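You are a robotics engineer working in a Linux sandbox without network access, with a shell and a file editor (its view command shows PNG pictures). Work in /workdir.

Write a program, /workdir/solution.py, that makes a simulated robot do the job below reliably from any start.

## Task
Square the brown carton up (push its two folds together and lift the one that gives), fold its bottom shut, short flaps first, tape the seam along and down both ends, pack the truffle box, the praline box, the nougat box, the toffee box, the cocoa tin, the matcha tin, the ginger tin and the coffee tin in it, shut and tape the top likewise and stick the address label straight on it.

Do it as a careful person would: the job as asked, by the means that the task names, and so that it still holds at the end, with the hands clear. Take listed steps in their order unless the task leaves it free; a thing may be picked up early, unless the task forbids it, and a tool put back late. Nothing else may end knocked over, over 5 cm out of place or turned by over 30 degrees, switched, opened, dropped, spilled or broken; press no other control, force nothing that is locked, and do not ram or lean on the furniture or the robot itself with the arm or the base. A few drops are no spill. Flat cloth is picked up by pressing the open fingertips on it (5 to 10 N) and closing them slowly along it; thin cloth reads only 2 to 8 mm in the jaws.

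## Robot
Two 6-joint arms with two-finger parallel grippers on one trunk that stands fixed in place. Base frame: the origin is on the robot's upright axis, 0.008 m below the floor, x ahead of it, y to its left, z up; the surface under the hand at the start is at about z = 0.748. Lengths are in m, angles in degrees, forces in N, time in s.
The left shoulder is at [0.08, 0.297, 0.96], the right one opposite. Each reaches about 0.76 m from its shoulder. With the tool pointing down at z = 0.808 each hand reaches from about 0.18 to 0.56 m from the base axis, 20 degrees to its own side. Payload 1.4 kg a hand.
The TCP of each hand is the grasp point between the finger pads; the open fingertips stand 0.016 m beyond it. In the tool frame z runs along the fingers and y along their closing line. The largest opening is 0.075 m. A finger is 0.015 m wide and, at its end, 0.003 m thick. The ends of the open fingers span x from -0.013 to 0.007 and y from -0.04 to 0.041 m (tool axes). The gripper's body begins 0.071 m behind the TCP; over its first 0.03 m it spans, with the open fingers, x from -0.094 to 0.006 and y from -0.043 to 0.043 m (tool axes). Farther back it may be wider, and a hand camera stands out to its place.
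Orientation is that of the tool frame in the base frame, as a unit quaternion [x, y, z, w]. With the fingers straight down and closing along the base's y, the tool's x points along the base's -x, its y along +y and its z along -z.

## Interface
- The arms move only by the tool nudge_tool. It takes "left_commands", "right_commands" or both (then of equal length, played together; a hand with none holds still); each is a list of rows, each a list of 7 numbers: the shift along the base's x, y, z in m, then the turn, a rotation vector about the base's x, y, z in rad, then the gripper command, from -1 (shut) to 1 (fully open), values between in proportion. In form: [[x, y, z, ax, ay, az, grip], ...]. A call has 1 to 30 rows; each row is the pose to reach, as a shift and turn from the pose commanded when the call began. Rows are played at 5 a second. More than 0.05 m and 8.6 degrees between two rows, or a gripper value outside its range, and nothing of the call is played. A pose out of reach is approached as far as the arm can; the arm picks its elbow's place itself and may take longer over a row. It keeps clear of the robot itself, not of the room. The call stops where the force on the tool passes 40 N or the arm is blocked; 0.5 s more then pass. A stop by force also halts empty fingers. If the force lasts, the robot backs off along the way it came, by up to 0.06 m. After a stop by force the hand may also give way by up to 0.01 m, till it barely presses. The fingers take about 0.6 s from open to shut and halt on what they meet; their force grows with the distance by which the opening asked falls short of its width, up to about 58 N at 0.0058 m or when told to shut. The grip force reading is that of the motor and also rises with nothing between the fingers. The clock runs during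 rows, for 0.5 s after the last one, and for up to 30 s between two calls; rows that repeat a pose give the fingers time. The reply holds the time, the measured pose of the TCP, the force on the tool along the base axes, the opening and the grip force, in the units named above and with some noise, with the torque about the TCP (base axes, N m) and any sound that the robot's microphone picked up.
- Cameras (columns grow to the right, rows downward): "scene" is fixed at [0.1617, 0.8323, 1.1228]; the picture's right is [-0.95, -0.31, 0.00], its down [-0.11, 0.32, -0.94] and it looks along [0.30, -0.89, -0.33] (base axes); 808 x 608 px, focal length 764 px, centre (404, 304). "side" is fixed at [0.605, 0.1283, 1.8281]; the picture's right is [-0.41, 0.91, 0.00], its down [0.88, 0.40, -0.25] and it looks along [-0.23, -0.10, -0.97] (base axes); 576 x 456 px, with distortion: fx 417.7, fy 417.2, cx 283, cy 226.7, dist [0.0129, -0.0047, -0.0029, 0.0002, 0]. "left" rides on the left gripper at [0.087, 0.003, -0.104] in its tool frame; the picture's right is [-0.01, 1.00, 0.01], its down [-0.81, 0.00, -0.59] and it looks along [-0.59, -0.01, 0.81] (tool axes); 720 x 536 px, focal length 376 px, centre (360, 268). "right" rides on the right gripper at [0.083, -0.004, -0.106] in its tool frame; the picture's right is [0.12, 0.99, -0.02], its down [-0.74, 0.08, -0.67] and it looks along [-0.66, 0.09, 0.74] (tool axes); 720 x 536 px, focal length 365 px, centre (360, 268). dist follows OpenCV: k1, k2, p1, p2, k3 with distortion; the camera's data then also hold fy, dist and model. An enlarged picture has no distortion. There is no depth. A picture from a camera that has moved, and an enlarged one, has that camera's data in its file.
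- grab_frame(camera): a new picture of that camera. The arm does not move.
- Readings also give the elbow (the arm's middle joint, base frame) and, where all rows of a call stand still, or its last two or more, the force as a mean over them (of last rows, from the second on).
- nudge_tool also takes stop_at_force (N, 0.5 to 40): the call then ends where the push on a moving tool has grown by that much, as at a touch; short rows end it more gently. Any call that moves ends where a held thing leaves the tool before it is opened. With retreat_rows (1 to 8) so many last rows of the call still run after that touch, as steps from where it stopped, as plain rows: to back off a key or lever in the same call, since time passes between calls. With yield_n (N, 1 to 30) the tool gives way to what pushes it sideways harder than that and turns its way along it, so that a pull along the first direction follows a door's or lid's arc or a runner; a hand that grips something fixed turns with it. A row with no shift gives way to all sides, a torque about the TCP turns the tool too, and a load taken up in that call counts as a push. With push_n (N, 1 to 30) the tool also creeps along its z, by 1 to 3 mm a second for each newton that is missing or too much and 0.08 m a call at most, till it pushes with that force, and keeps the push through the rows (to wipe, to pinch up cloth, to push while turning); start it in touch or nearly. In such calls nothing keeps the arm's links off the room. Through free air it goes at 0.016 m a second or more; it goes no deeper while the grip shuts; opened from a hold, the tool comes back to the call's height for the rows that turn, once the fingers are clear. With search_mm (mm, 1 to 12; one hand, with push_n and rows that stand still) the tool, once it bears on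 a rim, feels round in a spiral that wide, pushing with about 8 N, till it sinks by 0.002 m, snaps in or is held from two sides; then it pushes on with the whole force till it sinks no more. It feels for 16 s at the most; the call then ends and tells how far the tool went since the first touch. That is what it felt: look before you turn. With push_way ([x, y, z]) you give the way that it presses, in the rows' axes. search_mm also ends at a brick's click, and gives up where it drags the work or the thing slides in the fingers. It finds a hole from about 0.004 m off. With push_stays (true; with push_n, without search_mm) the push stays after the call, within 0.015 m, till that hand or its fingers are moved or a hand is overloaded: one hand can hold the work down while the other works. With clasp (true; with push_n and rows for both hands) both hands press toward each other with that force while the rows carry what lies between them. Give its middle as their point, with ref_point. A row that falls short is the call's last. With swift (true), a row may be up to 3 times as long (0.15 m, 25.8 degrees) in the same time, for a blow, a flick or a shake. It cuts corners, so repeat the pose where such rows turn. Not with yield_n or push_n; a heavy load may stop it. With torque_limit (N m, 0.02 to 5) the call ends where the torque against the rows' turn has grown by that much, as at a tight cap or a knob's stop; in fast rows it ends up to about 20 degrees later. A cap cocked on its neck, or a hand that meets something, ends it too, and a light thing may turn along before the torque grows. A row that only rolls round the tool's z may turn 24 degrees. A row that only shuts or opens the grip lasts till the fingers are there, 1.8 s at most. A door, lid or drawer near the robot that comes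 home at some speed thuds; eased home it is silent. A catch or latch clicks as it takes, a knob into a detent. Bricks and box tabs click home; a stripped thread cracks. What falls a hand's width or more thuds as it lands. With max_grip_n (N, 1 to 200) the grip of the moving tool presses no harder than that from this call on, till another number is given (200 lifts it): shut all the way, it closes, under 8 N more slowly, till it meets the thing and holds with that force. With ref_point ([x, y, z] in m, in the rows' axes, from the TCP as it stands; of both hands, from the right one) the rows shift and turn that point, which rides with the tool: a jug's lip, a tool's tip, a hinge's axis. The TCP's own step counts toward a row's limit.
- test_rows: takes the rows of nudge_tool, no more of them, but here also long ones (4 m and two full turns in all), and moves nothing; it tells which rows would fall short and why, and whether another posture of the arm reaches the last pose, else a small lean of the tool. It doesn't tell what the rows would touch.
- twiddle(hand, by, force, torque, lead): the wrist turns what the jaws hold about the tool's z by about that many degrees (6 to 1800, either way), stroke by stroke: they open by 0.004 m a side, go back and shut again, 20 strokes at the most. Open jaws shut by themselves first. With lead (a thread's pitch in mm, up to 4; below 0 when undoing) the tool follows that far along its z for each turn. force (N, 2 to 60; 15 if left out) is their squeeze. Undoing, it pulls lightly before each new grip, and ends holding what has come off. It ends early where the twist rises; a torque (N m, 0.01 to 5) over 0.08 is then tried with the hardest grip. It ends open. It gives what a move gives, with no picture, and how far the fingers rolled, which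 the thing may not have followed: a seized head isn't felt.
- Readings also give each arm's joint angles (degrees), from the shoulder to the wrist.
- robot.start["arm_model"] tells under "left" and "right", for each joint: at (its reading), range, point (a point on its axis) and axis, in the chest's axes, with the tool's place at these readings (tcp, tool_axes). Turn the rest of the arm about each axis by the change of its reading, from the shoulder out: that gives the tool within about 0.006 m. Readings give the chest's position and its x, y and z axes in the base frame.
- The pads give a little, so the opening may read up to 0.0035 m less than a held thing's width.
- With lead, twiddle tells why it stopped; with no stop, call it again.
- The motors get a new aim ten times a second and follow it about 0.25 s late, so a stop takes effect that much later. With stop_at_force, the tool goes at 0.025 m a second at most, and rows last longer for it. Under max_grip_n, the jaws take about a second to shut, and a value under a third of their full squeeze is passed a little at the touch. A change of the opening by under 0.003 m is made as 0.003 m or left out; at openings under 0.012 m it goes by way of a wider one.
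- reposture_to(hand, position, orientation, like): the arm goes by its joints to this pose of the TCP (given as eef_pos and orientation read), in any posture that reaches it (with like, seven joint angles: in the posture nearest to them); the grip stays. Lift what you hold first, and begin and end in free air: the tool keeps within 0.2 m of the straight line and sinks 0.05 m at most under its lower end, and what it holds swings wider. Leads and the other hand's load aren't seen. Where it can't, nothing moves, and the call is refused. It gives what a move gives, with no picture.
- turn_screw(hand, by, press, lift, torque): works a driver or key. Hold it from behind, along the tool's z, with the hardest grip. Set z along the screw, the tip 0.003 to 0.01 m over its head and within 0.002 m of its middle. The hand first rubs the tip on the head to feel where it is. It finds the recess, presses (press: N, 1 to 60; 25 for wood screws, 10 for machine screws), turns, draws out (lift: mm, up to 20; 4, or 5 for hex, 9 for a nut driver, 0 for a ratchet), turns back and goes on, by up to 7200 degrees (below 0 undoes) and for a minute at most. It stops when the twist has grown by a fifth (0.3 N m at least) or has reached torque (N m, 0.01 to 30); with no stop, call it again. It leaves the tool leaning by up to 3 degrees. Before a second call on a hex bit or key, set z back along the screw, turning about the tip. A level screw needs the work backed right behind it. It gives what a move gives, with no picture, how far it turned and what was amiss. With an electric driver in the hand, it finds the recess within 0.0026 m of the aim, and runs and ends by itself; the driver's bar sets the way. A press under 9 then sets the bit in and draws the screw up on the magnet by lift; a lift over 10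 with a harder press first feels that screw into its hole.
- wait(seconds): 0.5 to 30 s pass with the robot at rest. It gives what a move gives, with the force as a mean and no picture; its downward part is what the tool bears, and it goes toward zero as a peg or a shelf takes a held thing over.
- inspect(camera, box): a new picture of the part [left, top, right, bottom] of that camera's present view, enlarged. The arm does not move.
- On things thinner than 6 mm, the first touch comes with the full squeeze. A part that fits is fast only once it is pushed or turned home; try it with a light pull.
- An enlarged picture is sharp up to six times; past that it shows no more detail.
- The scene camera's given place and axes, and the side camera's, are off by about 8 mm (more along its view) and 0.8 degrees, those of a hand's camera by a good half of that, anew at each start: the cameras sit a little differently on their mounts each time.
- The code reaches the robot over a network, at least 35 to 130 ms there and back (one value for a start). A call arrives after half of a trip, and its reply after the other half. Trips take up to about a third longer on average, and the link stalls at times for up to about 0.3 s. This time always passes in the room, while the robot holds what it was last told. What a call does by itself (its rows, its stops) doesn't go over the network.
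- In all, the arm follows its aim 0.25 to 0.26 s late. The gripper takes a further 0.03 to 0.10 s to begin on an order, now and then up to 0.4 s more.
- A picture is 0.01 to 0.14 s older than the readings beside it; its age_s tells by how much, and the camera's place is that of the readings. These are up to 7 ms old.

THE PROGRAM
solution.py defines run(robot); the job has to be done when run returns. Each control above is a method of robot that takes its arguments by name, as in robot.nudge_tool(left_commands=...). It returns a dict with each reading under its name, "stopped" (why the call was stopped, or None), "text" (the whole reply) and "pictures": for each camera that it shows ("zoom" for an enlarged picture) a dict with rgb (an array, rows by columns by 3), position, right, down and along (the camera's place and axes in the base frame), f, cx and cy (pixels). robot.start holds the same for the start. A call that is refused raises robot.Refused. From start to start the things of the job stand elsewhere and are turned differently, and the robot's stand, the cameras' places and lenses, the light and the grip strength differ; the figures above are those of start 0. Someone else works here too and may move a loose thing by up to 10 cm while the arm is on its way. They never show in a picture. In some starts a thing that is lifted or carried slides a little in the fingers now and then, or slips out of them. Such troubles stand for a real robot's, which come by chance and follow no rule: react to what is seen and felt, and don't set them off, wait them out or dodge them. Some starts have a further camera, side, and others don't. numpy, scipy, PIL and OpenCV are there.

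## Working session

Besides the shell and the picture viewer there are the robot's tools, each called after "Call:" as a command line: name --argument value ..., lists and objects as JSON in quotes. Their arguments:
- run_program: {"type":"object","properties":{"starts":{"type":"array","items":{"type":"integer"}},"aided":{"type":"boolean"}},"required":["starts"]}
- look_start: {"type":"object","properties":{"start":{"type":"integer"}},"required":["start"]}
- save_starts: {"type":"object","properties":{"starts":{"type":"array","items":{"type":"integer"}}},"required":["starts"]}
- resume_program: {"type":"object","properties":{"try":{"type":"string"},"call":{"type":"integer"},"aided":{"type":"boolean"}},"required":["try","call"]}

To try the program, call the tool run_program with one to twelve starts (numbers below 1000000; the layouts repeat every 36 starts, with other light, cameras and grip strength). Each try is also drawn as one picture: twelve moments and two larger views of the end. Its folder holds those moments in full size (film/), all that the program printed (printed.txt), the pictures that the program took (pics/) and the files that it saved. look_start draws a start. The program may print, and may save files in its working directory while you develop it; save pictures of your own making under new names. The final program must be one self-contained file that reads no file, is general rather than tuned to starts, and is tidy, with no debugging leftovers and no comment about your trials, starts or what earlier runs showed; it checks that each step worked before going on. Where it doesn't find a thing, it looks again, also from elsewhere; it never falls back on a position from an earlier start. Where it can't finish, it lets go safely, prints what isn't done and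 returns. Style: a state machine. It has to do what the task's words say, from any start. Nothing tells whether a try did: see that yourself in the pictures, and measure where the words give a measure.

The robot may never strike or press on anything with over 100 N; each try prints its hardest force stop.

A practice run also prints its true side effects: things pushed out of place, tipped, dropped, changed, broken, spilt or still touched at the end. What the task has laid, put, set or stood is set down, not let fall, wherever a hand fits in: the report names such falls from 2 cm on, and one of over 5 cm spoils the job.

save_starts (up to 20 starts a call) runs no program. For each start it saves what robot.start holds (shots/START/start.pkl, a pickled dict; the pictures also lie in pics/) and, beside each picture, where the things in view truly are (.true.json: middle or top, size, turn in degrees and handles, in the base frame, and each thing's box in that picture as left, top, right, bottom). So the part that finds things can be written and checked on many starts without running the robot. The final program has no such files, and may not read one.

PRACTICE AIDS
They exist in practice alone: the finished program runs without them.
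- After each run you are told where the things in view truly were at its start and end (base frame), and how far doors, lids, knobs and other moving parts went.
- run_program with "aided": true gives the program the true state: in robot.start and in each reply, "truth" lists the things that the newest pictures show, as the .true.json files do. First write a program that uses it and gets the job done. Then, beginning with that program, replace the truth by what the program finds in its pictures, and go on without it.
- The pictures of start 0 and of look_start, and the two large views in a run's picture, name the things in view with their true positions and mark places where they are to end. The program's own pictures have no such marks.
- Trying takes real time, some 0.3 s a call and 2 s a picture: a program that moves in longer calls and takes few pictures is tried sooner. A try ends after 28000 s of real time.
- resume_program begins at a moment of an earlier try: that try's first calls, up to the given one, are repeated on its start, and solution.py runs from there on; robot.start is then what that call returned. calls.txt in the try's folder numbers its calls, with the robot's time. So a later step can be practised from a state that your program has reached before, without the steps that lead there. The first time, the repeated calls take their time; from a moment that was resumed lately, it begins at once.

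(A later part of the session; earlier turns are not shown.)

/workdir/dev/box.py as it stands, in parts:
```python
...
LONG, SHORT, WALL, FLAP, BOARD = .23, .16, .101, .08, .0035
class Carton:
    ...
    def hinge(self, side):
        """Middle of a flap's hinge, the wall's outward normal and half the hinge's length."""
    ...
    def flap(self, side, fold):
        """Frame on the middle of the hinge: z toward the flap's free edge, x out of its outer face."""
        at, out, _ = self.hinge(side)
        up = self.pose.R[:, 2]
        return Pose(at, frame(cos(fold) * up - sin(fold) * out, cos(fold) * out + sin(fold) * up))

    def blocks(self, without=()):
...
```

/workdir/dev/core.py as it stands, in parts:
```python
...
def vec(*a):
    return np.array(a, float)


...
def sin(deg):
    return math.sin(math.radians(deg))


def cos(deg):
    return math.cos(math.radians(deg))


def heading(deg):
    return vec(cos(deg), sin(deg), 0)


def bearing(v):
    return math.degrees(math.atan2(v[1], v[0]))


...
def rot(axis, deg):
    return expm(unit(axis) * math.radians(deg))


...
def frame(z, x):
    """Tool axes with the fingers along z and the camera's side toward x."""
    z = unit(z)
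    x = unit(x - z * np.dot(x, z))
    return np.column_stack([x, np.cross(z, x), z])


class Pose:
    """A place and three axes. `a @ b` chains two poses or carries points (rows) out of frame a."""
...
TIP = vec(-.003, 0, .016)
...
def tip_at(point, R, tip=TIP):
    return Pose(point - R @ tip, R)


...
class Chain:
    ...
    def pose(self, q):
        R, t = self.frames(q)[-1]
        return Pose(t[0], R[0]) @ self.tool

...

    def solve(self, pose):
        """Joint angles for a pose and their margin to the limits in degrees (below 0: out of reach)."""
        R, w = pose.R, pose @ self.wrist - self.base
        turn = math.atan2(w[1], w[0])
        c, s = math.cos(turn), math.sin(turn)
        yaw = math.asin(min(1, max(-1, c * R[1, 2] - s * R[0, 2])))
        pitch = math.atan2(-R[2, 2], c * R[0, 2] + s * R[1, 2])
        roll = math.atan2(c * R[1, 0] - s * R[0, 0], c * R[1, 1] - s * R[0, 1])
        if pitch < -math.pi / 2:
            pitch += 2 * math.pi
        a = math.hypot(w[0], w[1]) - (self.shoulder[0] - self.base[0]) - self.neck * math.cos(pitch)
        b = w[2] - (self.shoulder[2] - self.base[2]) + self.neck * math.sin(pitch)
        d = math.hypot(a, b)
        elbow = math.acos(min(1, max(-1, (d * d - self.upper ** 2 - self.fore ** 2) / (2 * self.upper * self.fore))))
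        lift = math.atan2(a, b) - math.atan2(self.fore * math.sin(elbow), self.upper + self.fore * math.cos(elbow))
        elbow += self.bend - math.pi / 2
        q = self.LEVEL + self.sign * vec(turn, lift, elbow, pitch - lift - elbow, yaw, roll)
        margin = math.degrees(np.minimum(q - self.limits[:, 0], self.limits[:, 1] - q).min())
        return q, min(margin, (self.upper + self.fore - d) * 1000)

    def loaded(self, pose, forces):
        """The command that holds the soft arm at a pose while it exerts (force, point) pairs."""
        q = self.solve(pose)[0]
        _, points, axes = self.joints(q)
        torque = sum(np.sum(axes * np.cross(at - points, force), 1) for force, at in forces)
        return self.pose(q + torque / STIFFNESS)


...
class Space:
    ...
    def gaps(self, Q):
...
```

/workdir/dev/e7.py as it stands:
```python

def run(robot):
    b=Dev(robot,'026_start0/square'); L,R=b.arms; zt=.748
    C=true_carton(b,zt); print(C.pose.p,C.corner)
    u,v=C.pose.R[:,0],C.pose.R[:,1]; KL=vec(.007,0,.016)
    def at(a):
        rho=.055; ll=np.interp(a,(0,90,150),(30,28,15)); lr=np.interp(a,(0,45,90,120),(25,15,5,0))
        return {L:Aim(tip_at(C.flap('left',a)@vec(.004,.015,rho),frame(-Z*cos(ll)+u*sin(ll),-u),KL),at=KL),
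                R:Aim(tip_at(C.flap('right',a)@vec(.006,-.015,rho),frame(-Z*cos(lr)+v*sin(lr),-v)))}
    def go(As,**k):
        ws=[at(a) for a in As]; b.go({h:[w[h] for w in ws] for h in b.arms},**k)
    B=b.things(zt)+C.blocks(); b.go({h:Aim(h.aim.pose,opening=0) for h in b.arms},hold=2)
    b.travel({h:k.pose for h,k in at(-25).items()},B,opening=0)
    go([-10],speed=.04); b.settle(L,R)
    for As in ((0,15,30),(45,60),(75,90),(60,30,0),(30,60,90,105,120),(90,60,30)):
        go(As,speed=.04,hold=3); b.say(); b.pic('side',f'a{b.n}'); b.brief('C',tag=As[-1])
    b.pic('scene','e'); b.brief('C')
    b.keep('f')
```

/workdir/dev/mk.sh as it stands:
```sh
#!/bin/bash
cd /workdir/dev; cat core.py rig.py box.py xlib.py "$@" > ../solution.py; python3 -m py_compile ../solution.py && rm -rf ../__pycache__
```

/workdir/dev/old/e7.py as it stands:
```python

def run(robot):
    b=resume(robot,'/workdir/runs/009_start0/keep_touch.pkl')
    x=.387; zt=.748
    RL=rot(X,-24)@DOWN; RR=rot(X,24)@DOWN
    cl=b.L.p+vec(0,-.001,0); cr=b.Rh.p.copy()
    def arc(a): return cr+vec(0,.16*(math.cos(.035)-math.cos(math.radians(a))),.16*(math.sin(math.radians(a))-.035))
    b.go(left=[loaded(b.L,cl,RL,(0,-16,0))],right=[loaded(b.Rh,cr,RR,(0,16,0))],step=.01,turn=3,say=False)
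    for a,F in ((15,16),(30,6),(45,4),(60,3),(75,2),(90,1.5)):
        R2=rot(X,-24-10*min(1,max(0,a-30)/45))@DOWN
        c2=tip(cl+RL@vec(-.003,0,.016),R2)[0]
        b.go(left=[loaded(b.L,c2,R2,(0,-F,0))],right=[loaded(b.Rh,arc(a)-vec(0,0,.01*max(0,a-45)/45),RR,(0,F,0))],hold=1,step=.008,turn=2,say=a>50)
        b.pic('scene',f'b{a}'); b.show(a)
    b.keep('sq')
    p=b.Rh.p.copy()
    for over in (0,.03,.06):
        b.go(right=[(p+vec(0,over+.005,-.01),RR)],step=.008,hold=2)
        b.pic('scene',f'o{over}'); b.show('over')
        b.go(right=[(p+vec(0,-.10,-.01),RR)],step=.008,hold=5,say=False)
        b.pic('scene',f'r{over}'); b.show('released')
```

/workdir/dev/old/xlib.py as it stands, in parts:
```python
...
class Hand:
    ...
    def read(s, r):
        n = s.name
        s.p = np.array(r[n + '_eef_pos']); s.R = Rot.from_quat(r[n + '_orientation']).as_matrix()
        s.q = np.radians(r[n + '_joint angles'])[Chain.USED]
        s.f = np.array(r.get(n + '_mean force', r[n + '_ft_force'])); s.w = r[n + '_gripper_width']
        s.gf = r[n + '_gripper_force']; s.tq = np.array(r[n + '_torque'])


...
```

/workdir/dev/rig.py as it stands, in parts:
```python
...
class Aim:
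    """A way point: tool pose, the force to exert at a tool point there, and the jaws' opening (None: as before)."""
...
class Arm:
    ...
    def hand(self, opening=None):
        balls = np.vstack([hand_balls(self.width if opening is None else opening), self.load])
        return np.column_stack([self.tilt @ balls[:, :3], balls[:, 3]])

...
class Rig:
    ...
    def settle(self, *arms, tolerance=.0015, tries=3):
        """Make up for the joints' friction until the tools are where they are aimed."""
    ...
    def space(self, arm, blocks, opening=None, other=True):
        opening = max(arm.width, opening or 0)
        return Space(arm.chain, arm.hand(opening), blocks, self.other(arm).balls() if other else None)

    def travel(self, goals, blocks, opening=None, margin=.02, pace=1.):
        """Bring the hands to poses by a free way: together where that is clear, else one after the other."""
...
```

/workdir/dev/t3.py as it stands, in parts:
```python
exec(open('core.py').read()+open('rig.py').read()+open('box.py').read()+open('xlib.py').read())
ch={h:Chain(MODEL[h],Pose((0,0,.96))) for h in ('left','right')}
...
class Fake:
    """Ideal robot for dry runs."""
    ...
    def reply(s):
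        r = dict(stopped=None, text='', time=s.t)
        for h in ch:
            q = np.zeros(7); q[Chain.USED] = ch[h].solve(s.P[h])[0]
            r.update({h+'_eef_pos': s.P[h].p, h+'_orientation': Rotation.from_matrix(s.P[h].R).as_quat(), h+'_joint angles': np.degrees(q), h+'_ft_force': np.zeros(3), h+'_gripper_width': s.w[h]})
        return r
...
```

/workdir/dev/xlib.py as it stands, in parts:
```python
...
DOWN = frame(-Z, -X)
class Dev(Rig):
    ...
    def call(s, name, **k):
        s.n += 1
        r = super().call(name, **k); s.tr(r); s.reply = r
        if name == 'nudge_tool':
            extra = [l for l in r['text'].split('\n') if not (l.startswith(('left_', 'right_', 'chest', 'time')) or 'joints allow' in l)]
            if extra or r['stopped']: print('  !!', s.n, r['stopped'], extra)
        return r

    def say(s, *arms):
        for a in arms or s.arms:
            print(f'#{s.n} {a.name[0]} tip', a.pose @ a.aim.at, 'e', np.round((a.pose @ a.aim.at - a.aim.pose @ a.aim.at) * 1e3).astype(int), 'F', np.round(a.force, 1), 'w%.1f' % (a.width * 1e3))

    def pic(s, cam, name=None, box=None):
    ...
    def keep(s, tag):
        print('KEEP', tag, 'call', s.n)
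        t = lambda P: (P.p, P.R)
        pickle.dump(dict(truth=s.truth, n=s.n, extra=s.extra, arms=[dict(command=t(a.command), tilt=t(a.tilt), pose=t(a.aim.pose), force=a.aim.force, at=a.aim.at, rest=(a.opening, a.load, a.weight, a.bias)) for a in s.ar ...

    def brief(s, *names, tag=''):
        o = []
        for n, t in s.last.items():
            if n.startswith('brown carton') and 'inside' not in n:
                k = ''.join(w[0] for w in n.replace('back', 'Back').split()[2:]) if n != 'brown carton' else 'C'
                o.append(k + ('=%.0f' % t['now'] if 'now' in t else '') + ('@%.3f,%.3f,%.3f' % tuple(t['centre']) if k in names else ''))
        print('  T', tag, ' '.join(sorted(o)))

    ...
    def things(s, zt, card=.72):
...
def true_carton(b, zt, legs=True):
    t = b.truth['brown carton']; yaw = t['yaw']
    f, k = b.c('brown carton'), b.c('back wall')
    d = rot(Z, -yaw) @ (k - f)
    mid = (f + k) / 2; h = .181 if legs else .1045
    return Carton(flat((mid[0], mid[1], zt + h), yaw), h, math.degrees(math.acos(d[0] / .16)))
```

View /tmp/g.png

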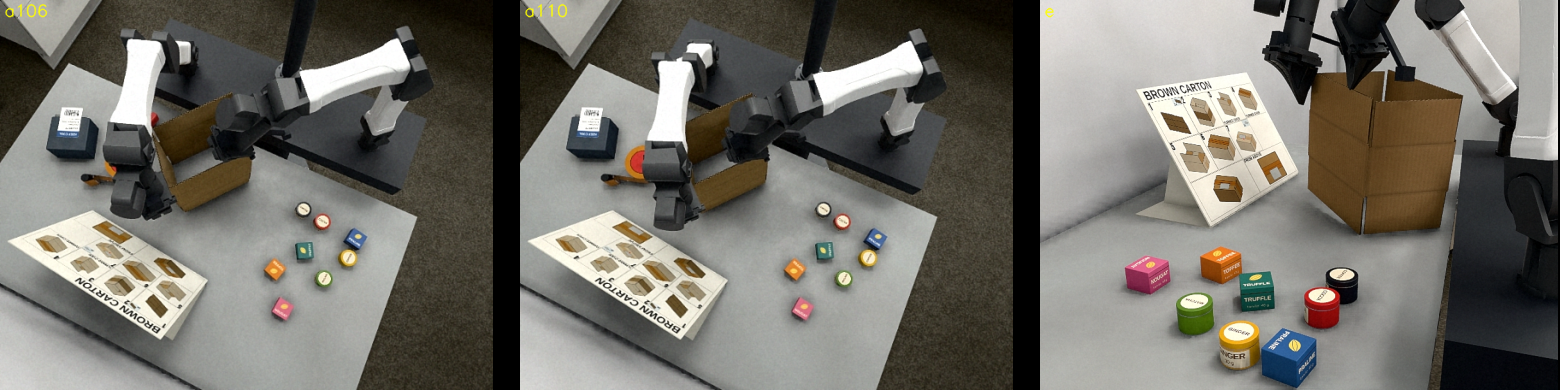

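View /workdir/runs/027_start0/film.png

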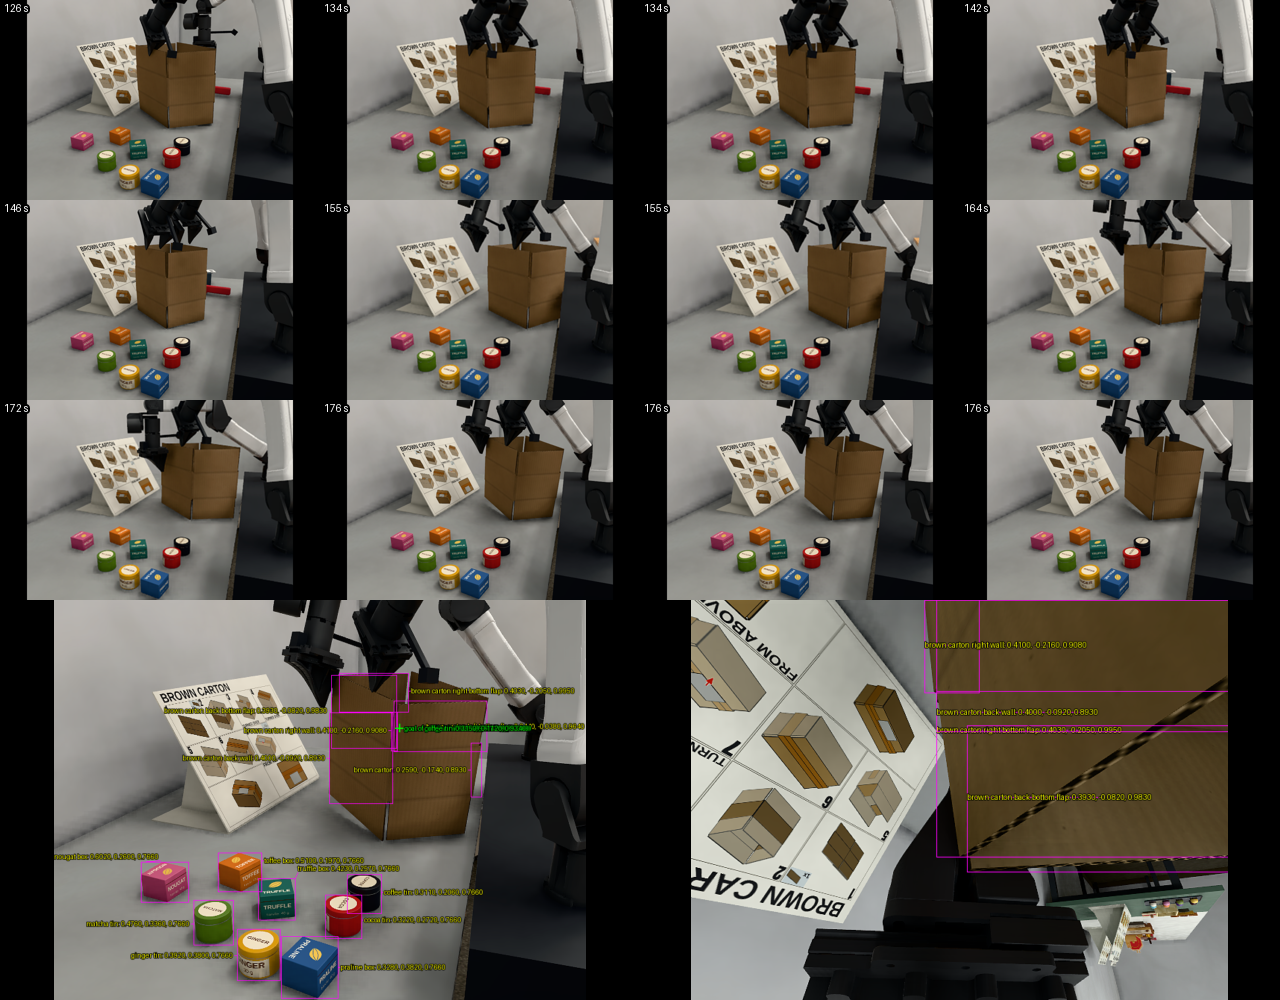

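```bash
cd /workdir/dev; sed -i 's/b.go({h:Aim(h.aim.pose,opening=0) for h in b.arms},hold=2)/b.go({L:L.aim.pose+Z*.025,R:Pose(R.aim.pose.p+Z*.02,rot(u,25)@R.aim.pose.R)}); b.go({h:Aim(h.aim.pose,opening=0) for h in b.arms},hold=2)/' e7.py; sed -i "s/r = dict(stopped=None, text=''/r = dict(stopped=None, text='time'/" t3.py; echo "from t3 import *
dry('e7.py','026_start0/square')" | ./q && ./mk.sh e7.py
```

```text
[ 0.4295 -0.0635  0.929 ] 88.42788554564815
dry ok 27
```

Call:
resume_program --try "026_start0" --call 99 --aided true

```text
start 0: the program ran to its end; ended at 177 s after 20 calls; force stops 0; side effects: order carton back bottom is still touched; order carton left bottom is still touched; order carton right bottom is still touched; picture: runs/028_start0/film.png
truly, at the start (base frame, m): brown carton middle [0.387, 0.045, 0.749], turned -89.0 degrees; truffle box middle [0.423, 0.257, 0.766], turned -152.0 degrees; brown carton inside top [0.343, 0.044, 0.831], turned -89.0 degrees; praline box middle [0.328, 0.382, 0.766], turned 79.0 degrees; nougat box middle [0.602, 0.26, 0.766], turned 83.0 degrees; toffee box middle [0.51, 0.197, 0.766], turned -107.0 degrees; cocoa tin middle [0.322, 0.272, 0.766], turned 84.0 degrees; matcha tin middle [0.476, 0.336, 0.766], turned -6.0 degrees; ginger tin middle [0.392, 0.38, 0.766], turned 173.0 degrees; coffee tin middle [0.311, 0.206, 0.766], turned 79.0 degrees; address label middle [0.366, -0.559, 0.823], turned -68.0 degrees; brown carton back bottom flap middle [0.3, -0.117, 0.759], turned to 0.0 degrees (shut 90.0, open 0.0); brown carton front bottom flap middle [0.296, 0.043, 0.749], turned to 0.0 degrees (shut 90.0, open 0.0); brown carton left bottom flap middle [0.299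, 0.078, 0.756], turned to 0.0 degrees (shut 90.0, open 0.0); brown carton back wall middle [0.391, -0.115, 0.759], turned to 178.0 degrees (shut 90.0, open 0.0); brown carton left wall middle [0.387, 0.08, 0.756], turned to 2.0 degrees (shut 90.0, open 0.0)
truly, at the end (base frame, m): brown carton middle [0.316, -0.12, 0.879], turned -8.0 degrees; truffle box middle [0.423, 0.257, 0.766], turned -152.0 degrees; brown carton inside top [0.327, -0.04, 0.926], turned -8.0 degrees; praline box middle [0.328, 0.382, 0.766], turned 79.0 degrees; nougat box middle [0.602, 0.26, 0.766], turned 83.0 degrees; toffee box middle [0.51, 0.197, 0.766], turned -107.0 degrees; cocoa tin middle [0.322, 0.272, 0.766], turned 84.0 degrees; matcha tin middle [0.476, 0.336, 0.766], turned -6.0 degrees; ginger tin middle [0.392, 0.38, 0.766], turned 173.0 degrees; coffee tin middle [0.311, 0.206, 0.766], turned 79.0 degrees; address label middle [0.366, -0.559, 0.823], turned -68.0 degrees; brown carton right bottom flap middle [0.495, -0.09, 0.967], turned to 13.8 degrees (shut 90.0, open 0.0); brown carton left bottom flap middle [0.273, -0.068, 0.967], turned to 7.7 degrees (shut 90.0, open 0.0); brown carton right wall middle [0.501, -0.096, 0.88], turned to 37.2 degrees (shut 90.0, open 0.0); brown carton back bottom flap middle [0.458, -0.022, 0.969], turned to -26.5 degrees (shut 90.0, open 0.0); brown carton front bottom flap middle [0.315, -0.125, 0.97], turned to -4.8 degrees (shut 90.0, open 0.0)
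truly, parts that move: brown carton back bottom flap turns from 90 (shut) to 0 (open) degrees: 0 at the start, -26.5 to 0 on the way, -26.5 at the end; brown carton front bottom flap turns from 90 (shut) to 0 (open) degrees: 0 at the start, -8.6 to 0.8 on the way, -4.8 at the end; brown carton left bottom flap turns from 90 (shut) to 0 (open) degrees: 0 at the start, -0.4 to 12.6 on the way, 7.7 at the end; brown carton back wall turns from 90 (shut) to 0 (open) degrees: 178 at the start, 92 to 178 on the way, 92 at the end; brown carton left wall turns from 90 (shut) to 0 (open) degrees: 2 at the start, 2 to 88 on the way, 59.6 at the end; brown carton right bottom flap turns from 90 (shut) to 0 (open) degrees: -0 at the start, -0 to 25.4 on the way, 13.8 at the end; brown carton right wall turns from 90 (shut) to 0 (open) degrees: 88 at the start, 26.6 to 88 on the way, 37.2 at the end
[ 0.4295 -0.0635  0.929 ] 88.42788554564815
#107 l tip [ 0.3391 -0.0056  0.973 ] e [-11  10  -2] F [-3.8  3.4 -0.6] w0.0
#107 r tip [ 0.5041 -0.1444  0.9855] e [14 -9  9] F [-2.4 -3.2 -1.2] w0.0
  T 30 Bbf=-2 C@0.364,-0.146,0.879 lbf=10 lw=72 rbf=12 rw=72
#109 l tip [ 0.3544 -0.0232  0.9641] e [-12   7   8] F [-6.2  5.9 -0.1] w0.0
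#109 r tip [ 0.496  -0.1318  0.9845] e [ 23 -12  26] F [-1.9 -4.6  2.8] w0.0
  T 60 Bbf=-7 C@0.342,-0.158,0.879 fbf=-6 lbf=11 lw=50 rbf=13 rw=50
#111 l tip [ 0.3651 -0.0421  0.9566] e [-8 -6 27] F [-3.9  2.1  7.6] w0.0
#111 r tip [ 0.4985 -0.1235  0.9752] e [ 33 -11  44] F [ 0.2 -4.5  9. ] w0.0
  T 90 Bbf=-12 C@0.341,-0.153,0.879 fbf=-9 lbf=13 lw=39 rbf=16 rw=39
#113 l tip [0.3314 0.0058 0.978 ] e [ 2  2 -3] F [ 1.9 -2.   0.9] w0.0
#113 r tip [ 0.5103 -0.1513  0.9819] e [0 3 1] F [2.4 1.  1.2] w0.0
  T 0 Bbf=-10 C@0.327,-0.140,0.881 lbf=6 lw=60 rbf=4 rw=60
  !! 115 None ['right hand out of reach, approached as far as the arm can: row 16 (row 16: joint 4 at its end (1 is at the shoulder); short by 0.007 m and 1.0 degrees)']
#115 l tip [ 0.3792 -0.0462  0.9464] e [0 0 0] F [-6.3  5.2  8.6] w0.0
#115 r tip [ 0.4888 -0.121   0.9435] e [0 0 0] F [-2.2 -3.8  5.7] w0.0
  T 120 Bbf=-24 C@0.323,-0.123,0.879 fbf=-5 lbf=7 rbf=25 rw=27
#117 l tip [ 0.3553 -0.016   0.9396] e [  5  -1 -36] F [ 2.6 -1.4  2. ] w0.0
#117 r tip [ 0.4681 -0.1289  0.9421] e [-22   6 -34] F [-0.8 -0.8 -0.4] w0.0
  T 30 Bbf=-26 C@0.316,-0.120,0.879 fbf=-5 lbf=8 rbf=14 rw=37
  T  Bbf=-26 C@0.316,-0.120,0.879 fbf=-5 lbf=8 rbf=14 rw=37
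KEEP f call 119
```

```bash
cd /workdir/dev
cat > e8.py <<'E'

def run(robot):
    b=Dev(robot,'026_start0/square'); L,R=b.arms; zt=.748
    C=true_carton(b,zt); u,v=C.pose.R[:,0],C.pose.R[:,1]; KL=vec(.007,0,.016)
    B=b.things(zt)+C.blocks(); b.go({L:L.aim.pose+Z*.025,R:Pose(R.aim.pose.p+Z*.02,rot(u,25)@R.aim.pose.R)}); b.go({h:Aim(h.aim.pose,opening=0) for h in b.arms},hold=2)
    H=C.hinge('left')[0]
    def at(i,z,lean): return Aim(tip_at(H+u*i+Z*z,frame(-Z*cos(lean)+u*sin(lean),-u),KL),at=KL)
    b.travel({L:at(.025,.085,58).pose,R:Pose((.3,-.36,.92),DOWN)},B)
    b.go({L:at(.025,.075,58)}); b.settle(L)
    for k in ((.03,.055,58),(.045,.05,58),(.055,.045,55),(.055,.025,45),(.055,0,35),(.055,.05,45),(.055,0,35),(.05,-.025,25),(.042,-.045,20),(.04,-.055,20),(.055,.03,35)):
        b.go({L:at(*k)},speed=.04,hold=3); b.say(L); b.pic('scene',f'a{b.n}'); b.brief('C',tag=k)
    b.call('wait',seconds=10); b.pic('side','e'); b.brief('C')
    b.keep('f')
E
echo "from t3 import *
dry('e8.py','026_start0/square')" | sed 's/^dry/Fake.wait=lambda s,**k: s.reply(); dry/' | ./q && ./mk.sh e8.py
```

```text
dry ok 31
```

Call:
resume_program --try "026_start0" --call 99 --aided true

```text
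start 0: the program ran to its end; ended at 194 s after 30 calls; force stops 0; side effects: none; picture: runs/029_start0/film.png
truly, at the start (base frame, m): brown carton middle [0.387, 0.045, 0.749], turned -89.0 degrees; truffle box middle [0.423, 0.257, 0.766], turned -152.0 degrees; brown carton inside top [0.343, 0.044, 0.831], turned -89.0 degrees; praline box middle [0.328, 0.382, 0.766], turned 79.0 degrees; nougat box middle [0.602, 0.26, 0.766], turned 83.0 degrees; toffee box middle [0.51, 0.197, 0.766], turned -107.0 degrees; cocoa tin middle [0.322, 0.272, 0.766], turned 84.0 degrees; matcha tin middle [0.476, 0.336, 0.766], turned -6.0 degrees; ginger tin middle [0.392, 0.38, 0.766], turned 173.0 degrees; coffee tin middle [0.311, 0.206, 0.766], turned 79.0 degrees; address label middle [0.366, -0.559, 0.823], turned -68.0 degrees; brown carton back bottom flap middle [0.3, -0.117, 0.759], turned to 0.0 degrees (shut 90.0, open 0.0); brown carton front bottom flap middle [0.296, 0.043, 0.749], turned to 0.0 degrees (shut 90.0, open 0.0); brown carton left bottom flap middle [0.299, 0.078, 0.756], turned to 0.0 degrees (shut 90.0, open 0.0); brown carton back wall middle [0.391, -0.115, 0.759], turned to 178.0 degrees (shut 90.0, open 0.0); brown carton left wall middle [0.387, 0.08, 0.756], turned to 2.0 degrees (shut 90.0, open 0.0)
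truly, at the end (base frame, m): brown carton middle [0.374, -0.123, 0.879], turned -41.0 degrees; truffle box middle [0.423, 0.257, 0.766], turned -152.0 degrees; brown carton inside top [0.427, -0.061, 0.924], turned -41.0 degrees; praline box middle [0.328, 0.382, 0.766], turned 79.0 degrees; nougat box middle [0.602, 0.26, 0.766], turned 83.0 degrees; toffee box middle [0.51, 0.197, 0.766], turned -107.0 degrees; cocoa tin middle [0.322, 0.272, 0.766], turned 84.0 degrees; matcha tin middle [0.476, 0.336, 0.766], turned -6.0 degrees; ginger tin middle [0.392, 0.38, 0.766], turned 173.0 degrees; coffee tin middle [0.311, 0.206, 0.766], turned 79.0 degrees; address label middle [0.366, -0.559, 0.823], turned -68.0 degrees; brown carton left bottom flap middle [0.343, 0.012, 0.967], turned to 3.3 degrees (shut 90.0, open 0.0); brown carton front bottom flap middle [0.374, -0.123, 0.971], turned to 0.8 degrees (shut 90.0, open 0.0); brown carton left wall middle [0.341, 0.013, 0.879], turned to 87.6 degrees (shut 90.0, open 0.0); brown carton back bottom flap middle [0.486, -0.003, 0.971], turned to -0.7 degrees (shut 90.0, open 0.0); brown carton back wall middle [0.485, -0.003, 0.879], turned to 92.4 degrees (shut 90.0, open 0.0)
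truly, parts that move: brown carton back bottom flap turns from 90 (shut) to 0 (open) degrees: 0 at the start, -0.7 to 0 on the way, -0.7 at the end; brown carton front bottom flap turns from 90 (shut) to 0 (open) degrees: 0 at the start, 0 to 0.8 on the way, 0.8 at the end; brown carton left bottom flap turns from 90 (shut) to 0 (open) degrees: 0 at the start, -0.5 to 16.6 on the way, 3.3 at the end; brown carton back wall turns from 90 (shut) to 0 (open) degrees: 178 at the start, 92 to 178 on the way, 92.4 at the end; brown carton left wall turns from 90 (shut) to 0 (open) degrees: 2 at the start, 2 to 88 on the way, 87.6 at the end; brown carton right bottom flap turns from 90 (shut) to 0 (open) degrees: -0 at the start, -0 to -0 on the way, -0 at the end
#106 l tip [ 0.3628 -0.0076  0.9846] e [-3  0  4] F [ 0.3 -0.1  1.4] w0.0
  T (0.03, 0.055, 58) Bbf=-1 C@0.374,-0.124,0.879 fbf=1 lbf=-0 lw=88
#108 l tip [ 0.373  -0.0168  0.9761] e [-4  1  1] F [-2.4  1.9 -1.3] w0.0
  T (0.045, 0.05, 58) Bbf=-1 C@0.374,-0.124,0.879 fbf=1 lbf=-0 lw=88
#110 l tip [ 0.3822 -0.0231  0.9735] e [-2  1  3] F [-2.5  1.6 -1.2] w0.0
  T (0.055, 0.045, 55) Bbf=-1 Bw=92 C@0.374,-0.124,0.879 fbf=1 lbf=-0 lw=88
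#112 l tip [ 0.3813 -0.0235  0.9539] e [-3  1  3] F [-2.2  2.  -1.4] w0.0
  T (0.055, 0.025, 45) Bbf=-1 Bw=92 C@0.374,-0.124,0.879 fbf=1 lbf=-0 lw=88
#114 l tip [ 0.3853 -0.0272  0.9399] e [ 1 -3 14] F [-3.1  2.8  1.9] w0.0
  T (0.055, 0, 35) Bbf=-1 Bw=92 C@0.374,-0.124,0.879 fbf=1 lbf=5 lw=88
#116 l tip [ 0.3823 -0.0233  0.9744] e [-2  1 -1] F [ 1.8 -1.8  0.4] w0.0
  T (0.055, 0.05, 45) Bbf=-1 Bw=92 C@0.374,-0.124,0.879 fbf=1 lbf=0 lw=88
#118 l tip [ 0.382  -0.0244  0.9299] e [-2  0  4] F [-1.2  1.   0.2] w0.0
  T (0.055, 0, 35) Bbf=-1 Bw=92 C@0.374,-0.124,0.879 fbf=1 lbf=-0 lw=88
#120 l tip [ 0.3839 -0.0259  0.922 ] e [ 3 -5 21] F [-3.3  2.9  5.1] w0.0
  T (0.05, -0.025, 25) Bbf=-1 Bw=92 C@0.374,-0.124,0.879 fbf=1 lbf=8 lw=88
#122 l tip [ 0.386  -0.0275  0.9198] e [ 12 -12  39] F [-2.4  1.6 10. ] w0.0
  T (0.042, -0.045, 20) Bbf=-1 Bw=92 C@0.374,-0.124,0.879 fbf=1 lbf=12 lw=88
#124 l tip [ 0.3934 -0.0343  0.9192] e [ 21 -20  49] F [ 0.4 -1.1 13. ] w0.0
  T (0.04, -0.055, 20) Bbf=-1 Bw=92 C@0.374,-0.124,0.879 fbf=1 lbf=17 lw=88
#126 l tip [ 0.3818 -0.0227  0.9536] e [-2  1 -2] F [ 0.9 -1.1  0.1] w0.0
  T (0.055, 0.03, 35) Bbf=-1 Bw=92 C@0.374,-0.123,0.879 fbf=1 lbf=3 lw=88
  T  Bbf=-1 Bw=92 C@0.374,-0.123,0.879 fbf=1 lbf=3 lw=88
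KEEP f call 129
```

```bash
cd /workdir/dev; cat > crop.py <<'E'
import sys,glob
from PIL import Image, ImageDraw
d=sorted(glob.glob('/workdir/runs/*'))[-1]
cols,sc=int(sys.argv[1]),float(sys.argv[2]); box=tuple(map(int,sys.argv[3].split(',')))
ims=[]
for n in sys.argv[4:]:
    im=Image.open(f'{d}/{n}.png').convert('RGB').crop(box); im=im.resize((int(im.width*sc),int(im.height*sc)),Image.LANCZOS); ImageDraw.Draw(im).text((3,3),n,fill=(255,0,0)); ims.append(im)
w,h=ims[0].size; G=Image.new('RGB',(w*cols,h*((len(ims)+cols-1)//cols)))
for i,im in enumerate(ims): G.paste(im,(i%cols*w,i//cols*h))
G.save('/tmp/g.png')
E
python3 crop.py 3 1.2 300,0,720,330 a106 a110 a112 a114 a120 a124
```

```text
(no output)
```

View /tmp/g.png

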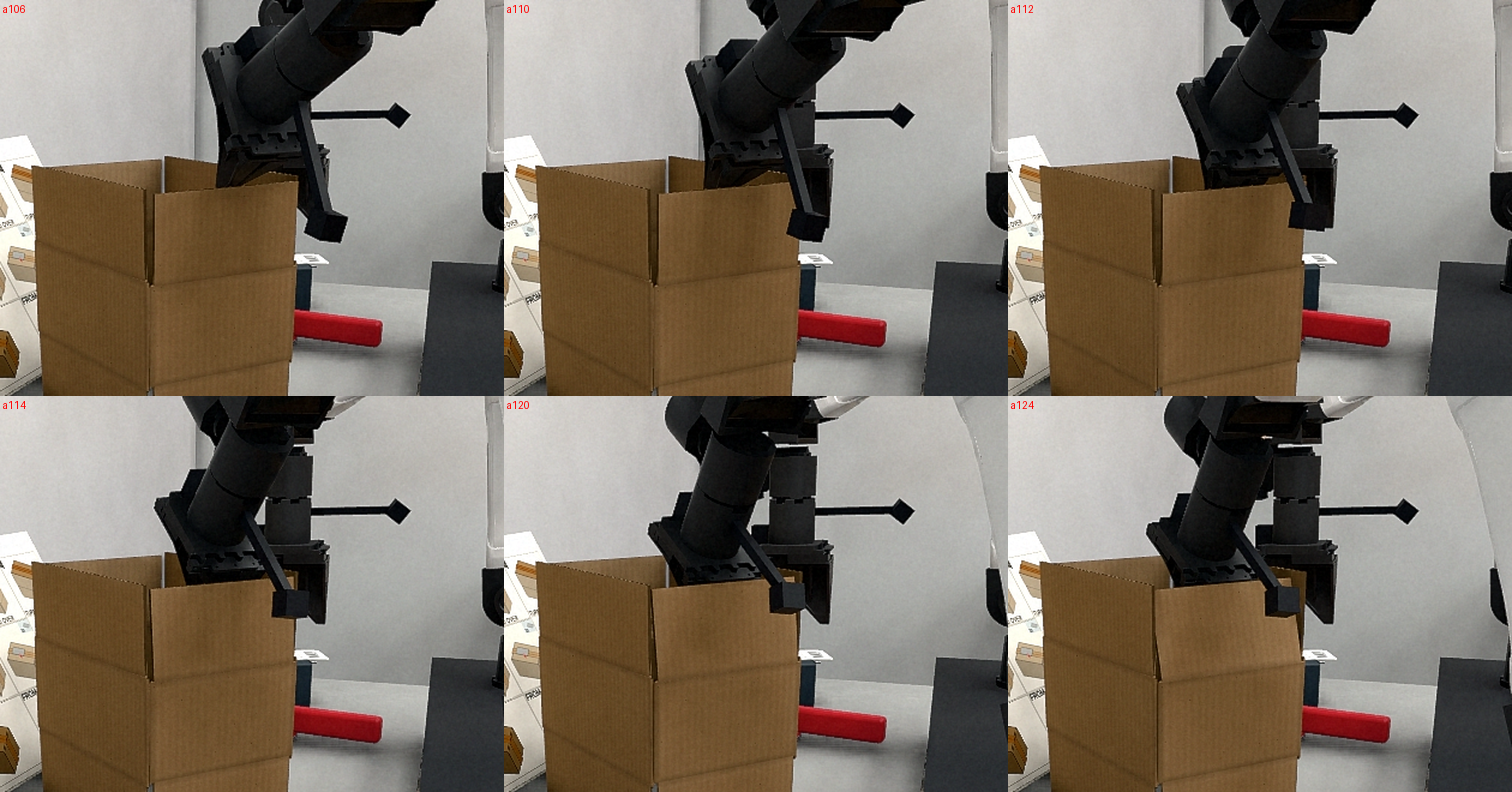

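```bash
cd /workdir/dev; python3 - <<'E'
s=open('core.py').read()
old=s[s.index("    def solve(self, pose):"):s.index("    def loaded(self")]
new='''    def solve_all(self, P, R):
        """Joint angles for rows of tool places and axes, and their margins in degrees (below 0: out of reach)."""
        w = P + R @ self.wrist - self.base
        turn = np.arctan2(w[:, 1], w[:, 0])
        c, s = np.cos(turn), np.sin(turn)
        yaw = np.arcsin(np.clip(c * R[:, 1, 2] - s * R[:, 0, 2], -1, 1))
        pitch = (np.arctan2(-R[:, 2, 2], c * R[:, 0, 2] + s * R[:, 1, 2]) + np.pi / 2) % (2 * np.pi) - np.pi / 2
        roll = np.arctan2(c * R[:, 1, 0] - s * R[:, 0, 0], c * R[:, 1, 1] - s * R[:, 0, 1])
        a = np.hypot(w[:, 0], w[:, 1]) - (self.shoulder[0] - self.base[0]) - self.neck * np.cos(pitch)
        b = w[:, 2] - (self.shoulder[2] - self.base[2]) + self.neck * np.sin(pitch)
        d = np.hypot(a, b)
        elbow = np.arccos(np.clip((d * d - self.upper ** 2 - self.fore ** 2) / (2 * self.upper * self.fore), -1, 1))
        lift = np.arctan2(a, b) - np.arctan2(self.fore * np.sin(elbow), self.upper + self.fore * np.cos(elbow))
        elbow += self.bend - np.pi / 2
        Q = self.LEVEL + self.sign * np.column_stack([turn, lift, elbow, pitch - lift - elbow, yaw, roll])
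        margin = np.degrees(np.minimum(Q - self.limits[:, 0], self.limits[:, 1] - Q).min(1))
        return Q, np.minimum(margin, (self.upper + self.fore - d) * 1000)

    def solve(self, pose):
        Q, margin = self.solve_all(pose.p[None], pose.R[None])
        return Q[0], margin[0]

'''
open('core.py','w').write(s.replace(old,new))
E
cat >> box.py <<'E'


# ---------------------------------------------------------------- choosing the hand's attitude

def attitudes(step=10):
    """Tool axes that point level or below, with every roll."""
    out = []
    for lean in range(0, 91, step):
        for toward in np.linspace(0, 360, max(1, round(360 / step * sin(lean))), endpoint=False):
            tip = rot(heading(toward - 90), lean) @ frame(-Z, -X)
            out += [tip @ rot(Z, roll) for roll in range(0, 360, step)]
    return np.array(out)


ATTITUDES = attitudes()
FINGER_TIP = np.array([(x, y, .016) for x in (-.013, .007) for y in (-.0023, .0023)])
FINGER_ROOT = np.array([(x, s * y, -.062) for x, y in ((-.07, .012), (.007, .024)) for s in (1, -1)])
E
cat > fold.py <<'E'


def fold_way(b, arm, C, side, blocks, end=135, steps=None, other=True, verbose=True):
    """Tool poses that fold one flap: first a slanted finger rides on its edge, then the tip pushes its face."""
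    at, out, half = C.hinge(side); along = np.cross(Z, out)
    R = ATTITUDES
    roots = np.einsum('nij,kj->nki', R, FINGER_ROOT - TIP)
    slants = np.degrees(np.arctan2(-roots @ out, roots @ Z))
    cam, heel = slants.max(1), slants.min(1)
    stages = []
    for fold, s in steps or ((-1, .02), (0, .02), (25, .024), (55, .03), (90, .03), (end, .03)):
        F = C.flap(side, max(fold, 0))
        if fold < 50:
            ok = (cam > 50) & (cam < 62); normal = -cos(56) * out * -1 + sin(56) * Z
            point = F @ vec(BOARD, 0, FLAP) + s * (sin(56) * out - cos(56) * Z) + (Z * .025 if fold < 0 else 0)
        else:
            ok = (cam < min(fold + 5, 75)) & (heel > fold - 172); normal = F.R[:, 0]
            point = F @ vec(BOARD, 0, FLAP - s)
        stages.append((point, normal, R[ok]))
    sp = b.space(arm, list(blocks) + C.blocks([side]), 0, other); sp.hand = arm.hand(0)
    best = None
    for off in (-.04, -.02, 0, .02, .04):
        layers = []
        for point, normal, Rs in stages:
            tips = np.einsum('nij,kj->nki', Rs, FINGER_TIP)
            P = point + along * off - Rs @ TIP + normal * ((Rs @ TIP) @ normal - (tips @ normal).min(1))[:, None]
            Q, m = arm.chain.solve_all(P, Rs)
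            k = np.flatnonzero(m > 3)
            score = np.minimum(m[k] / 20, sp.gaps(Q[k]) / .015).clip(max=1) if len(k) else k
            k, score = k[score > 0], score[score > 0]
            layers.append((P[k], Rs[k], Q[k], score))
        if not all(len(l[0]) for l in layers): continue
        cost, back = (1 - layers[0][3]) ** 2, []
        for a, c in zip(layers, layers[1:]):
            turn = (3 - np.einsum('aij,bij->ab', a[1], c[1]))
            total = cost[:, None] + turn * 2
            back.append(total.argmin(0)); cost = total.min(0) + (1 - c[3]) ** 2
        i = [cost.argmin()]
        for k in back[::-1]: i.append(k[i[-1]])
        total = cost.min() + (off / .1) ** 2
        if best is None or total < best[0]:
            best = total, [Pose(l[0][j], l[1][j]) for l, j in zip(layers, i[::-1])], [round(float(l[3][j]), 2) for l, j in zip(layers, i[::-1])], off
    if verbose and best: print(arm.name, side, round(best[0], 2), best[2], best[3], [(int(bearing(p.R[:, 2])), int(math.degrees(math.acos(-p.R[2, 2].clip(-1,1)))), int(bearing(p.R[:, 0]))) for p in best[1]])
    return best and best[:2]
E
sed -i 's/box.py xlib.py/box.py xlib.py fold.py/' mk.sh; sed -i "s/open('xlib.py').read())/open('xlib.py').read()+open('fold.py').read())/" t3.py
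cat > /tmp/a.py <<'E'
from t3 import *
f=Fake('026_start0/square'); b=Dev(f,'026_start0/square'); L,R=b.arms; zt=.748
C=true_carton(b,zt); print(len(ATTITUDES))
for side in ('right','left','back','front'):
    for arm in b.arms:
        t=time.time(); fold_way(b,arm,C,side,b.things(zt)[:2],135 if side in ('left','right') else 90,other=False)
    C.folds[side]=85 if side in ('left','right') else 55
print(time.time()-t)
E
./q < /tmp/a.py
```

```text
8064
right right 0.11 [1.0, 1.0, 1.0, 1.0, 1.0, 1.0] 0.02 [(20, 29, -61), (20, 29, -61), (20, 29, -61), (30, 19, -59), (30, 19, -59), (30, 19, -59)]
right left 0.1 [1.0, 1.0, 1.0, 1.0, 1.0, 0.96] -0.02 [(60, 29, 150), (60, 29, 150), (60, 29, 150), (60, 19, 150), (60, 19, 150), (60, 19, 150)]
left back 0.0 [1.0, 1.0, 1.0, 1.0, 1.0, 1.0] 0 [(-12, 50, 141), (-12, 50, 141), (-12, 50, 141), (-12, 50, 141), (-12, 50, 141), (-12, 50, 141)]
right back 0.0 [1.0, 1.0, 1.0, 1.0, 1.0, 1.0] 0 [(-12, 50, 141), (-12, 50, 141), (-12, 50, 141), (-12, 50, 141), (-12, 50, 141), (-12, 50, 141)]
left front 0.1 [1.0, 1.0, 1.0, 1.0, 0.9, 0.9] 0 [(-58, 59, 99), (-58, 59, 99), (-58, 59, 99), (-51, 50, 100), (-51, 50, 100), (-51, 50, 100)]
right front 0.23 [1.0, 1.0, 1.0, 1.0, 0.85, 0.85] 0 [(-23, 59, -116), (-23, 59, -116), (-23, 59, -116), (-12, 50, -114), (0, 50, -110), (0, 50, -110)]
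1.2886619567871094
```

```bash
cd /workdir/dev; cat > e8.py <<'E'

def run(robot):
    b=Dev(robot,'026_start0/square'); L,R=b.arms; zt=.748
    C=true_carton(b,zt); u,v=C.pose.R[:,0],C.pose.R[:,1]
    B=b.things(zt); b.go({L:L.aim.pose+Z*.025,R:Pose(R.aim.pose.p+Z*.02,rot(u,25)@R.aim.pose.R)}); b.go({h:Aim(h.aim.pose,opening=0) for h in b.arms},hold=2)
    b.travel({L:Pose((.3,.3,.95),DOWN)},B+C.blocks())
    for side in ('right','left'):
        way=fold_way(b,R,C,side,B[:2])[1]
        b.travel({R:way[0]},B+C.blocks()); b.settle(R)
        for i,p in enumerate(way[1:]+[way[4],way[3]]):
            b.go({R:p},speed=.04,hold=3); b.say(R); b.pic('scene',f'{side}{i}'); b.brief('C',tag=i)
        b.go({R:way[3]+Z*.03}); b.pic('side',side); b.brief('C')
        C=true_carton(b,zt); C.folds['right']=80
        b.keep(side)
E
echo "from t3 import *
dry('e8.py','026_start0/square')" | ./q && ./mk.sh e8.py
```

```text
right right 0.11 [1.0, 1.0, 1.0, 1.0, 1.0, 1.0] 0.02 [(20, 29, -61), (20, 29, -61), (20, 29, -61), (30, 19, -59), (30, 19, -59), (30, 19, -59)]
right left 0.11 [1.0, 1.0, 1.0, 1.0, 1.0, 0.89] -0.02 [(60, 29, 150), (60, 29, 150), (60, 29, 150), (60, 19, 150), (60, 19, 150), (60, 19, 150)]
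dry ok 48
```

Call:
resume_program --try "026_start0" --call 99 --aided true

```text
start 0: the program ran to its end; ended at 213 s after 43 calls; force stops 0; side effects: order carton left is still touched; order carton right bottom is still touched; picture: runs/030_start0/film.png
truly, at the start (base frame, m): brown carton middle [0.387, 0.045, 0.749], turned -89.0 degrees; truffle box middle [0.423, 0.257, 0.766], turned -152.0 degrees; brown carton inside top [0.343, 0.044, 0.831], turned -89.0 degrees; praline box middle [0.328, 0.382, 0.766], turned 79.0 degrees; nougat box middle [0.602, 0.26, 0.766], turned 83.0 degrees; toffee box middle [0.51, 0.197, 0.766], turned -107.0 degrees; cocoa tin middle [0.322, 0.272, 0.766], turned 84.0 degrees; matcha tin middle [0.476, 0.336, 0.766], turned -6.0 degrees; ginger tin middle [0.392, 0.38, 0.766], turned 173.0 degrees; coffee tin middle [0.311, 0.206, 0.766], turned 79.0 degrees; address label middle [0.366, -0.559, 0.823], turned -68.0 degrees; brown carton back bottom flap middle [0.3, -0.117, 0.759], turned to 0.0 degrees (shut 90.0, open 0.0); brown carton front bottom flap middle [0.296, 0.043, 0.749], turned to 0.0 degrees (shut 90.0, open 0.0); brown carton left bottom flap middle [0.299, 0.078, 0.756], turned to 0.0 degrees (shut 90.0, open 0.0); brown carton back wall middle [0.391, -0.115, 0.759], turned to 178.0 degrees (shut 90.0, open 0.0); brown carton left wall middle [0.387, 0.08, 0.756], turned to 2.0 degrees (shut 90.0, open 0.0)
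truly, at the end (base frame, m): brown carton middle [0.246, 0.011, 0.895], turned -39.0 degrees; truffle box middle [0.423, 0.257, 0.766], turned -152.0 degrees; praline box middle [0.328, 0.382, 0.766], turned 79.0 degrees; nougat box middle [0.602, 0.26, 0.766], turned 83.0 degrees; toffee box middle [0.51, 0.197, 0.766], turned -107.0 degrees; cocoa tin middle [0.322, 0.272, 0.766], turned 84.0 degrees; matcha tin middle [0.476, 0.336, 0.766], turned -6.0 degrees; ginger tin middle [0.392, 0.38, 0.766], turned 173.0 degrees; coffee tin middle [0.315, 0.22, 0.766], turned 79.0 degrees; address label middle [0.366, -0.559, 0.823], turned -68.0 degrees; brown carton right bottom flap middle [0.327, 0.023, 0.997], turned to 11.4 degrees (shut 90.0, open 0.0); brown carton right wall middle [0.35, 0.02, 0.913], turned to 119.6 degrees (shut 90.0, open 0.0); brown carton front bottom flap middle [0.228, 0.012, 0.984], turned to -3.9 degrees (shut 90.0, open 0.0); brown carton back bottom flap middle [0.258, 0.175, 0.985], turned to -1.3 degrees (shut 90.0, open 0.0); brown carton back wall middle [0.274, 0.172, 0.895], turned to 60.4 degrees (shut 90.0, open 0.0); brown carton right top flap middle [0.366, 0.017, 0.827], turned to -1.4 degrees (shut 90.0, open 0.0)
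truly, parts that move: brown carton back bottom flap turns from 90 (shut) to 0 (open) degrees: 0 at the start, -1.3 to 0 on the way, -1.3 at the end; brown carton front bottom flap turns from 90 (shut) to 0 (open) degrees: 0 at the start, -8.3 to 0.8 on the way, -3.9 at the end; brown carton left bottom flap turns from 90 (shut) to 0 (open) degrees: 0 at the start, -0.4 to 0 on the way, -0.4 at the end; brown carton back wall turns from 90 (shut) to 0 (open) degrees: 178 at the start, 59.8 to 178 on the way, 60.4 at the end; brown carton left wall turns from 90 (shut) to 0 (open) degrees: 2 at the start, 2 to 2 on the way, 2 at the end; brown carton right bottom flap turns from 90 (shut) to 0 (open) degrees: -0 at the start, -0.2 to 25 on the way, 11.4 at the end; brown carton right wall turns from 90 (shut) to 0 (open) degrees: 88 at the start, 74.4 to 120.2 on the way, 119.6 at the end; brown carton right top flap turns from 90 (shut) to 0 (open) degrees: -0.6 at the start, -1.5 to -0.6 on the way, -1.4 at the end
right right 0.11 [1.0, 1.0, 1.0, 1.0, 1.0, 1.0] 0.02 [(20, 29, -61), (20, 29, -61), (20, 29, -61), (30, 19, -59), (30, 19, -59), (30, 19, -59)]
#107 r tip [ 0.5492 -0.1395  1.0011] e [2 1 1] F [3.5 1.7 2.6] w0.0
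  T 0 Bbf=-1 Bw=92 C@0.375,-0.124,0.879 fbf=1 rbf=-0 rw=88
#109 r tip [ 0.5353 -0.1232  1.0016] e [10 -4 10] F [3.4 0.7 3.2] w0.0
  T 1 Bbf=-1 Bw=93 C@0.364,-0.113,0.879 fbf=1 rbf=3 rw=87
#111 r tip [ 0.5243 -0.107   0.9965] e [20 -7 34] F [-2.2 -3.3  5.1] w0.0
  T 2 Bbf=-1 Bw=101 C@0.351,-0.095,0.879 fbf=1 rbf=8 rw=79
#113 r tip [ 0.5304 -0.0851  0.9946] e [37  5 65] F [ 1.3 -0.6 13. ] w0.0
  T 3 Bbf=-1 Bw=103 C@0.358,-0.079,0.879 fbf=1 rbf=14 rtf=-1 rw=77
#115 r tip [ 0.5531 -0.0736  0.9967] e [55 22 99] F [-1.5  0.2 16.1] w0.0
  T 4 Bbf=-1 Bw=98 C@0.378,-0.077,0.890 fbf=1 rbf=13 rw=82
#117 r tip [ 0.5318 -0.0827  0.9942] e [39  8 64] F [-1.8 -3.2  8. ] w0.0
  T 5 Bbf=-1 Bw=104 C@0.358,-0.075,0.879 fbf=1 rbf=14 rtf=-2 rw=76
#119 r tip [ 0.5267 -0.0953  0.996 ] e [23  5 34] F [-1.4 -1.2  4.4] w0.0
  T 6 Bbf=-1 Bw=106 C@0.349,-0.080,0.879 fbf=1 rbf=11 rtf=-2 rw=74
  T  Bbf=-1 Bw=105 C@0.329,-0.072,0.879 fbf=1 rbf=3 rw=75
KEEP right call 122
right left 0.16 [1.0, 1.0, 1.0, 1.0, 1.0, 0.97] -0.02 [(60, 29, 150), (60, 29, 150), (60, 29, 150), (60, 19, 150), (60, 10, 150), (60, 10, 150)]
#127 r tip [0.3381 0.0868 1.0261] e [23  6 26] F [4.2 0.1 5.8] w0.0
  T 0 Bbf=-1 Bw=73 C@0.268,0.043,0.897 fbf=-5 rbf=24 rw=107
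#129 r tip [0.3481 0.0567 1.0039] e [16  2 13] F [5.  1.1 4.4] w0.0
  T 1 Bbf=-1 Bw=68 C@0.265,0.028,0.885 fbf=-8 rbf=25 rw=112
#131 r tip [0.36   0.0356 0.9766] e [12  4 14] F [ 0.7 -1.7  3.6] w0.0
  T 2 Bbf=-1 Bw=66 C@0.262,0.020,0.879 fbf=-8 rbf=22 rw=114
#133 r tip [0.3695 0.0181 0.9361] e [14 -1  7] F [ 1.5 -2.6  3.6] w0.0
  T 3 Bbf=-1 Bw=64 C@0.258,0.015,0.879 fbf=-6 rbf=18 rw=116
#135 r tip [0.3696 0.0219 0.9348] e [18 -3 37] F [ 3.8 -3.1 19. ] w0.0
  T 4 Bbf=-1 Bw=63 C@0.258,0.016,0.879 fbf=-8 rbf=20 rw=117
#137 r tip [0.3653 0.0133 0.9339] e [10 -6  5] F [-0.8 -4.5  2.5] w0.0
  T 5 Bbf=-1 Bw=61 C@0.255,0.012,0.879 fbf=-7 rbf=17 rw=119
#139 r tip [0.3566 0.0142 0.9498] e [  9 -17 -12] F [ 5.9 -0.   2.2] w0.0
  T 6 Bbf=-1 Bw=60 C@0.251,0.010,0.883 fbf=-7 rbf=17 rw=120
  T  Bbf=-1 Bw=60 C@0.246,0.011,0.895 fbf=-4 rbf=11 rtf=-1 rw=120
KEEP left call 142
```

```bash
cd /workdir/dev; python3 crop.py 3 1.3 250,0,650,330 right0 right1 right2 right3 right4 right6
```

```text
(no output)
```

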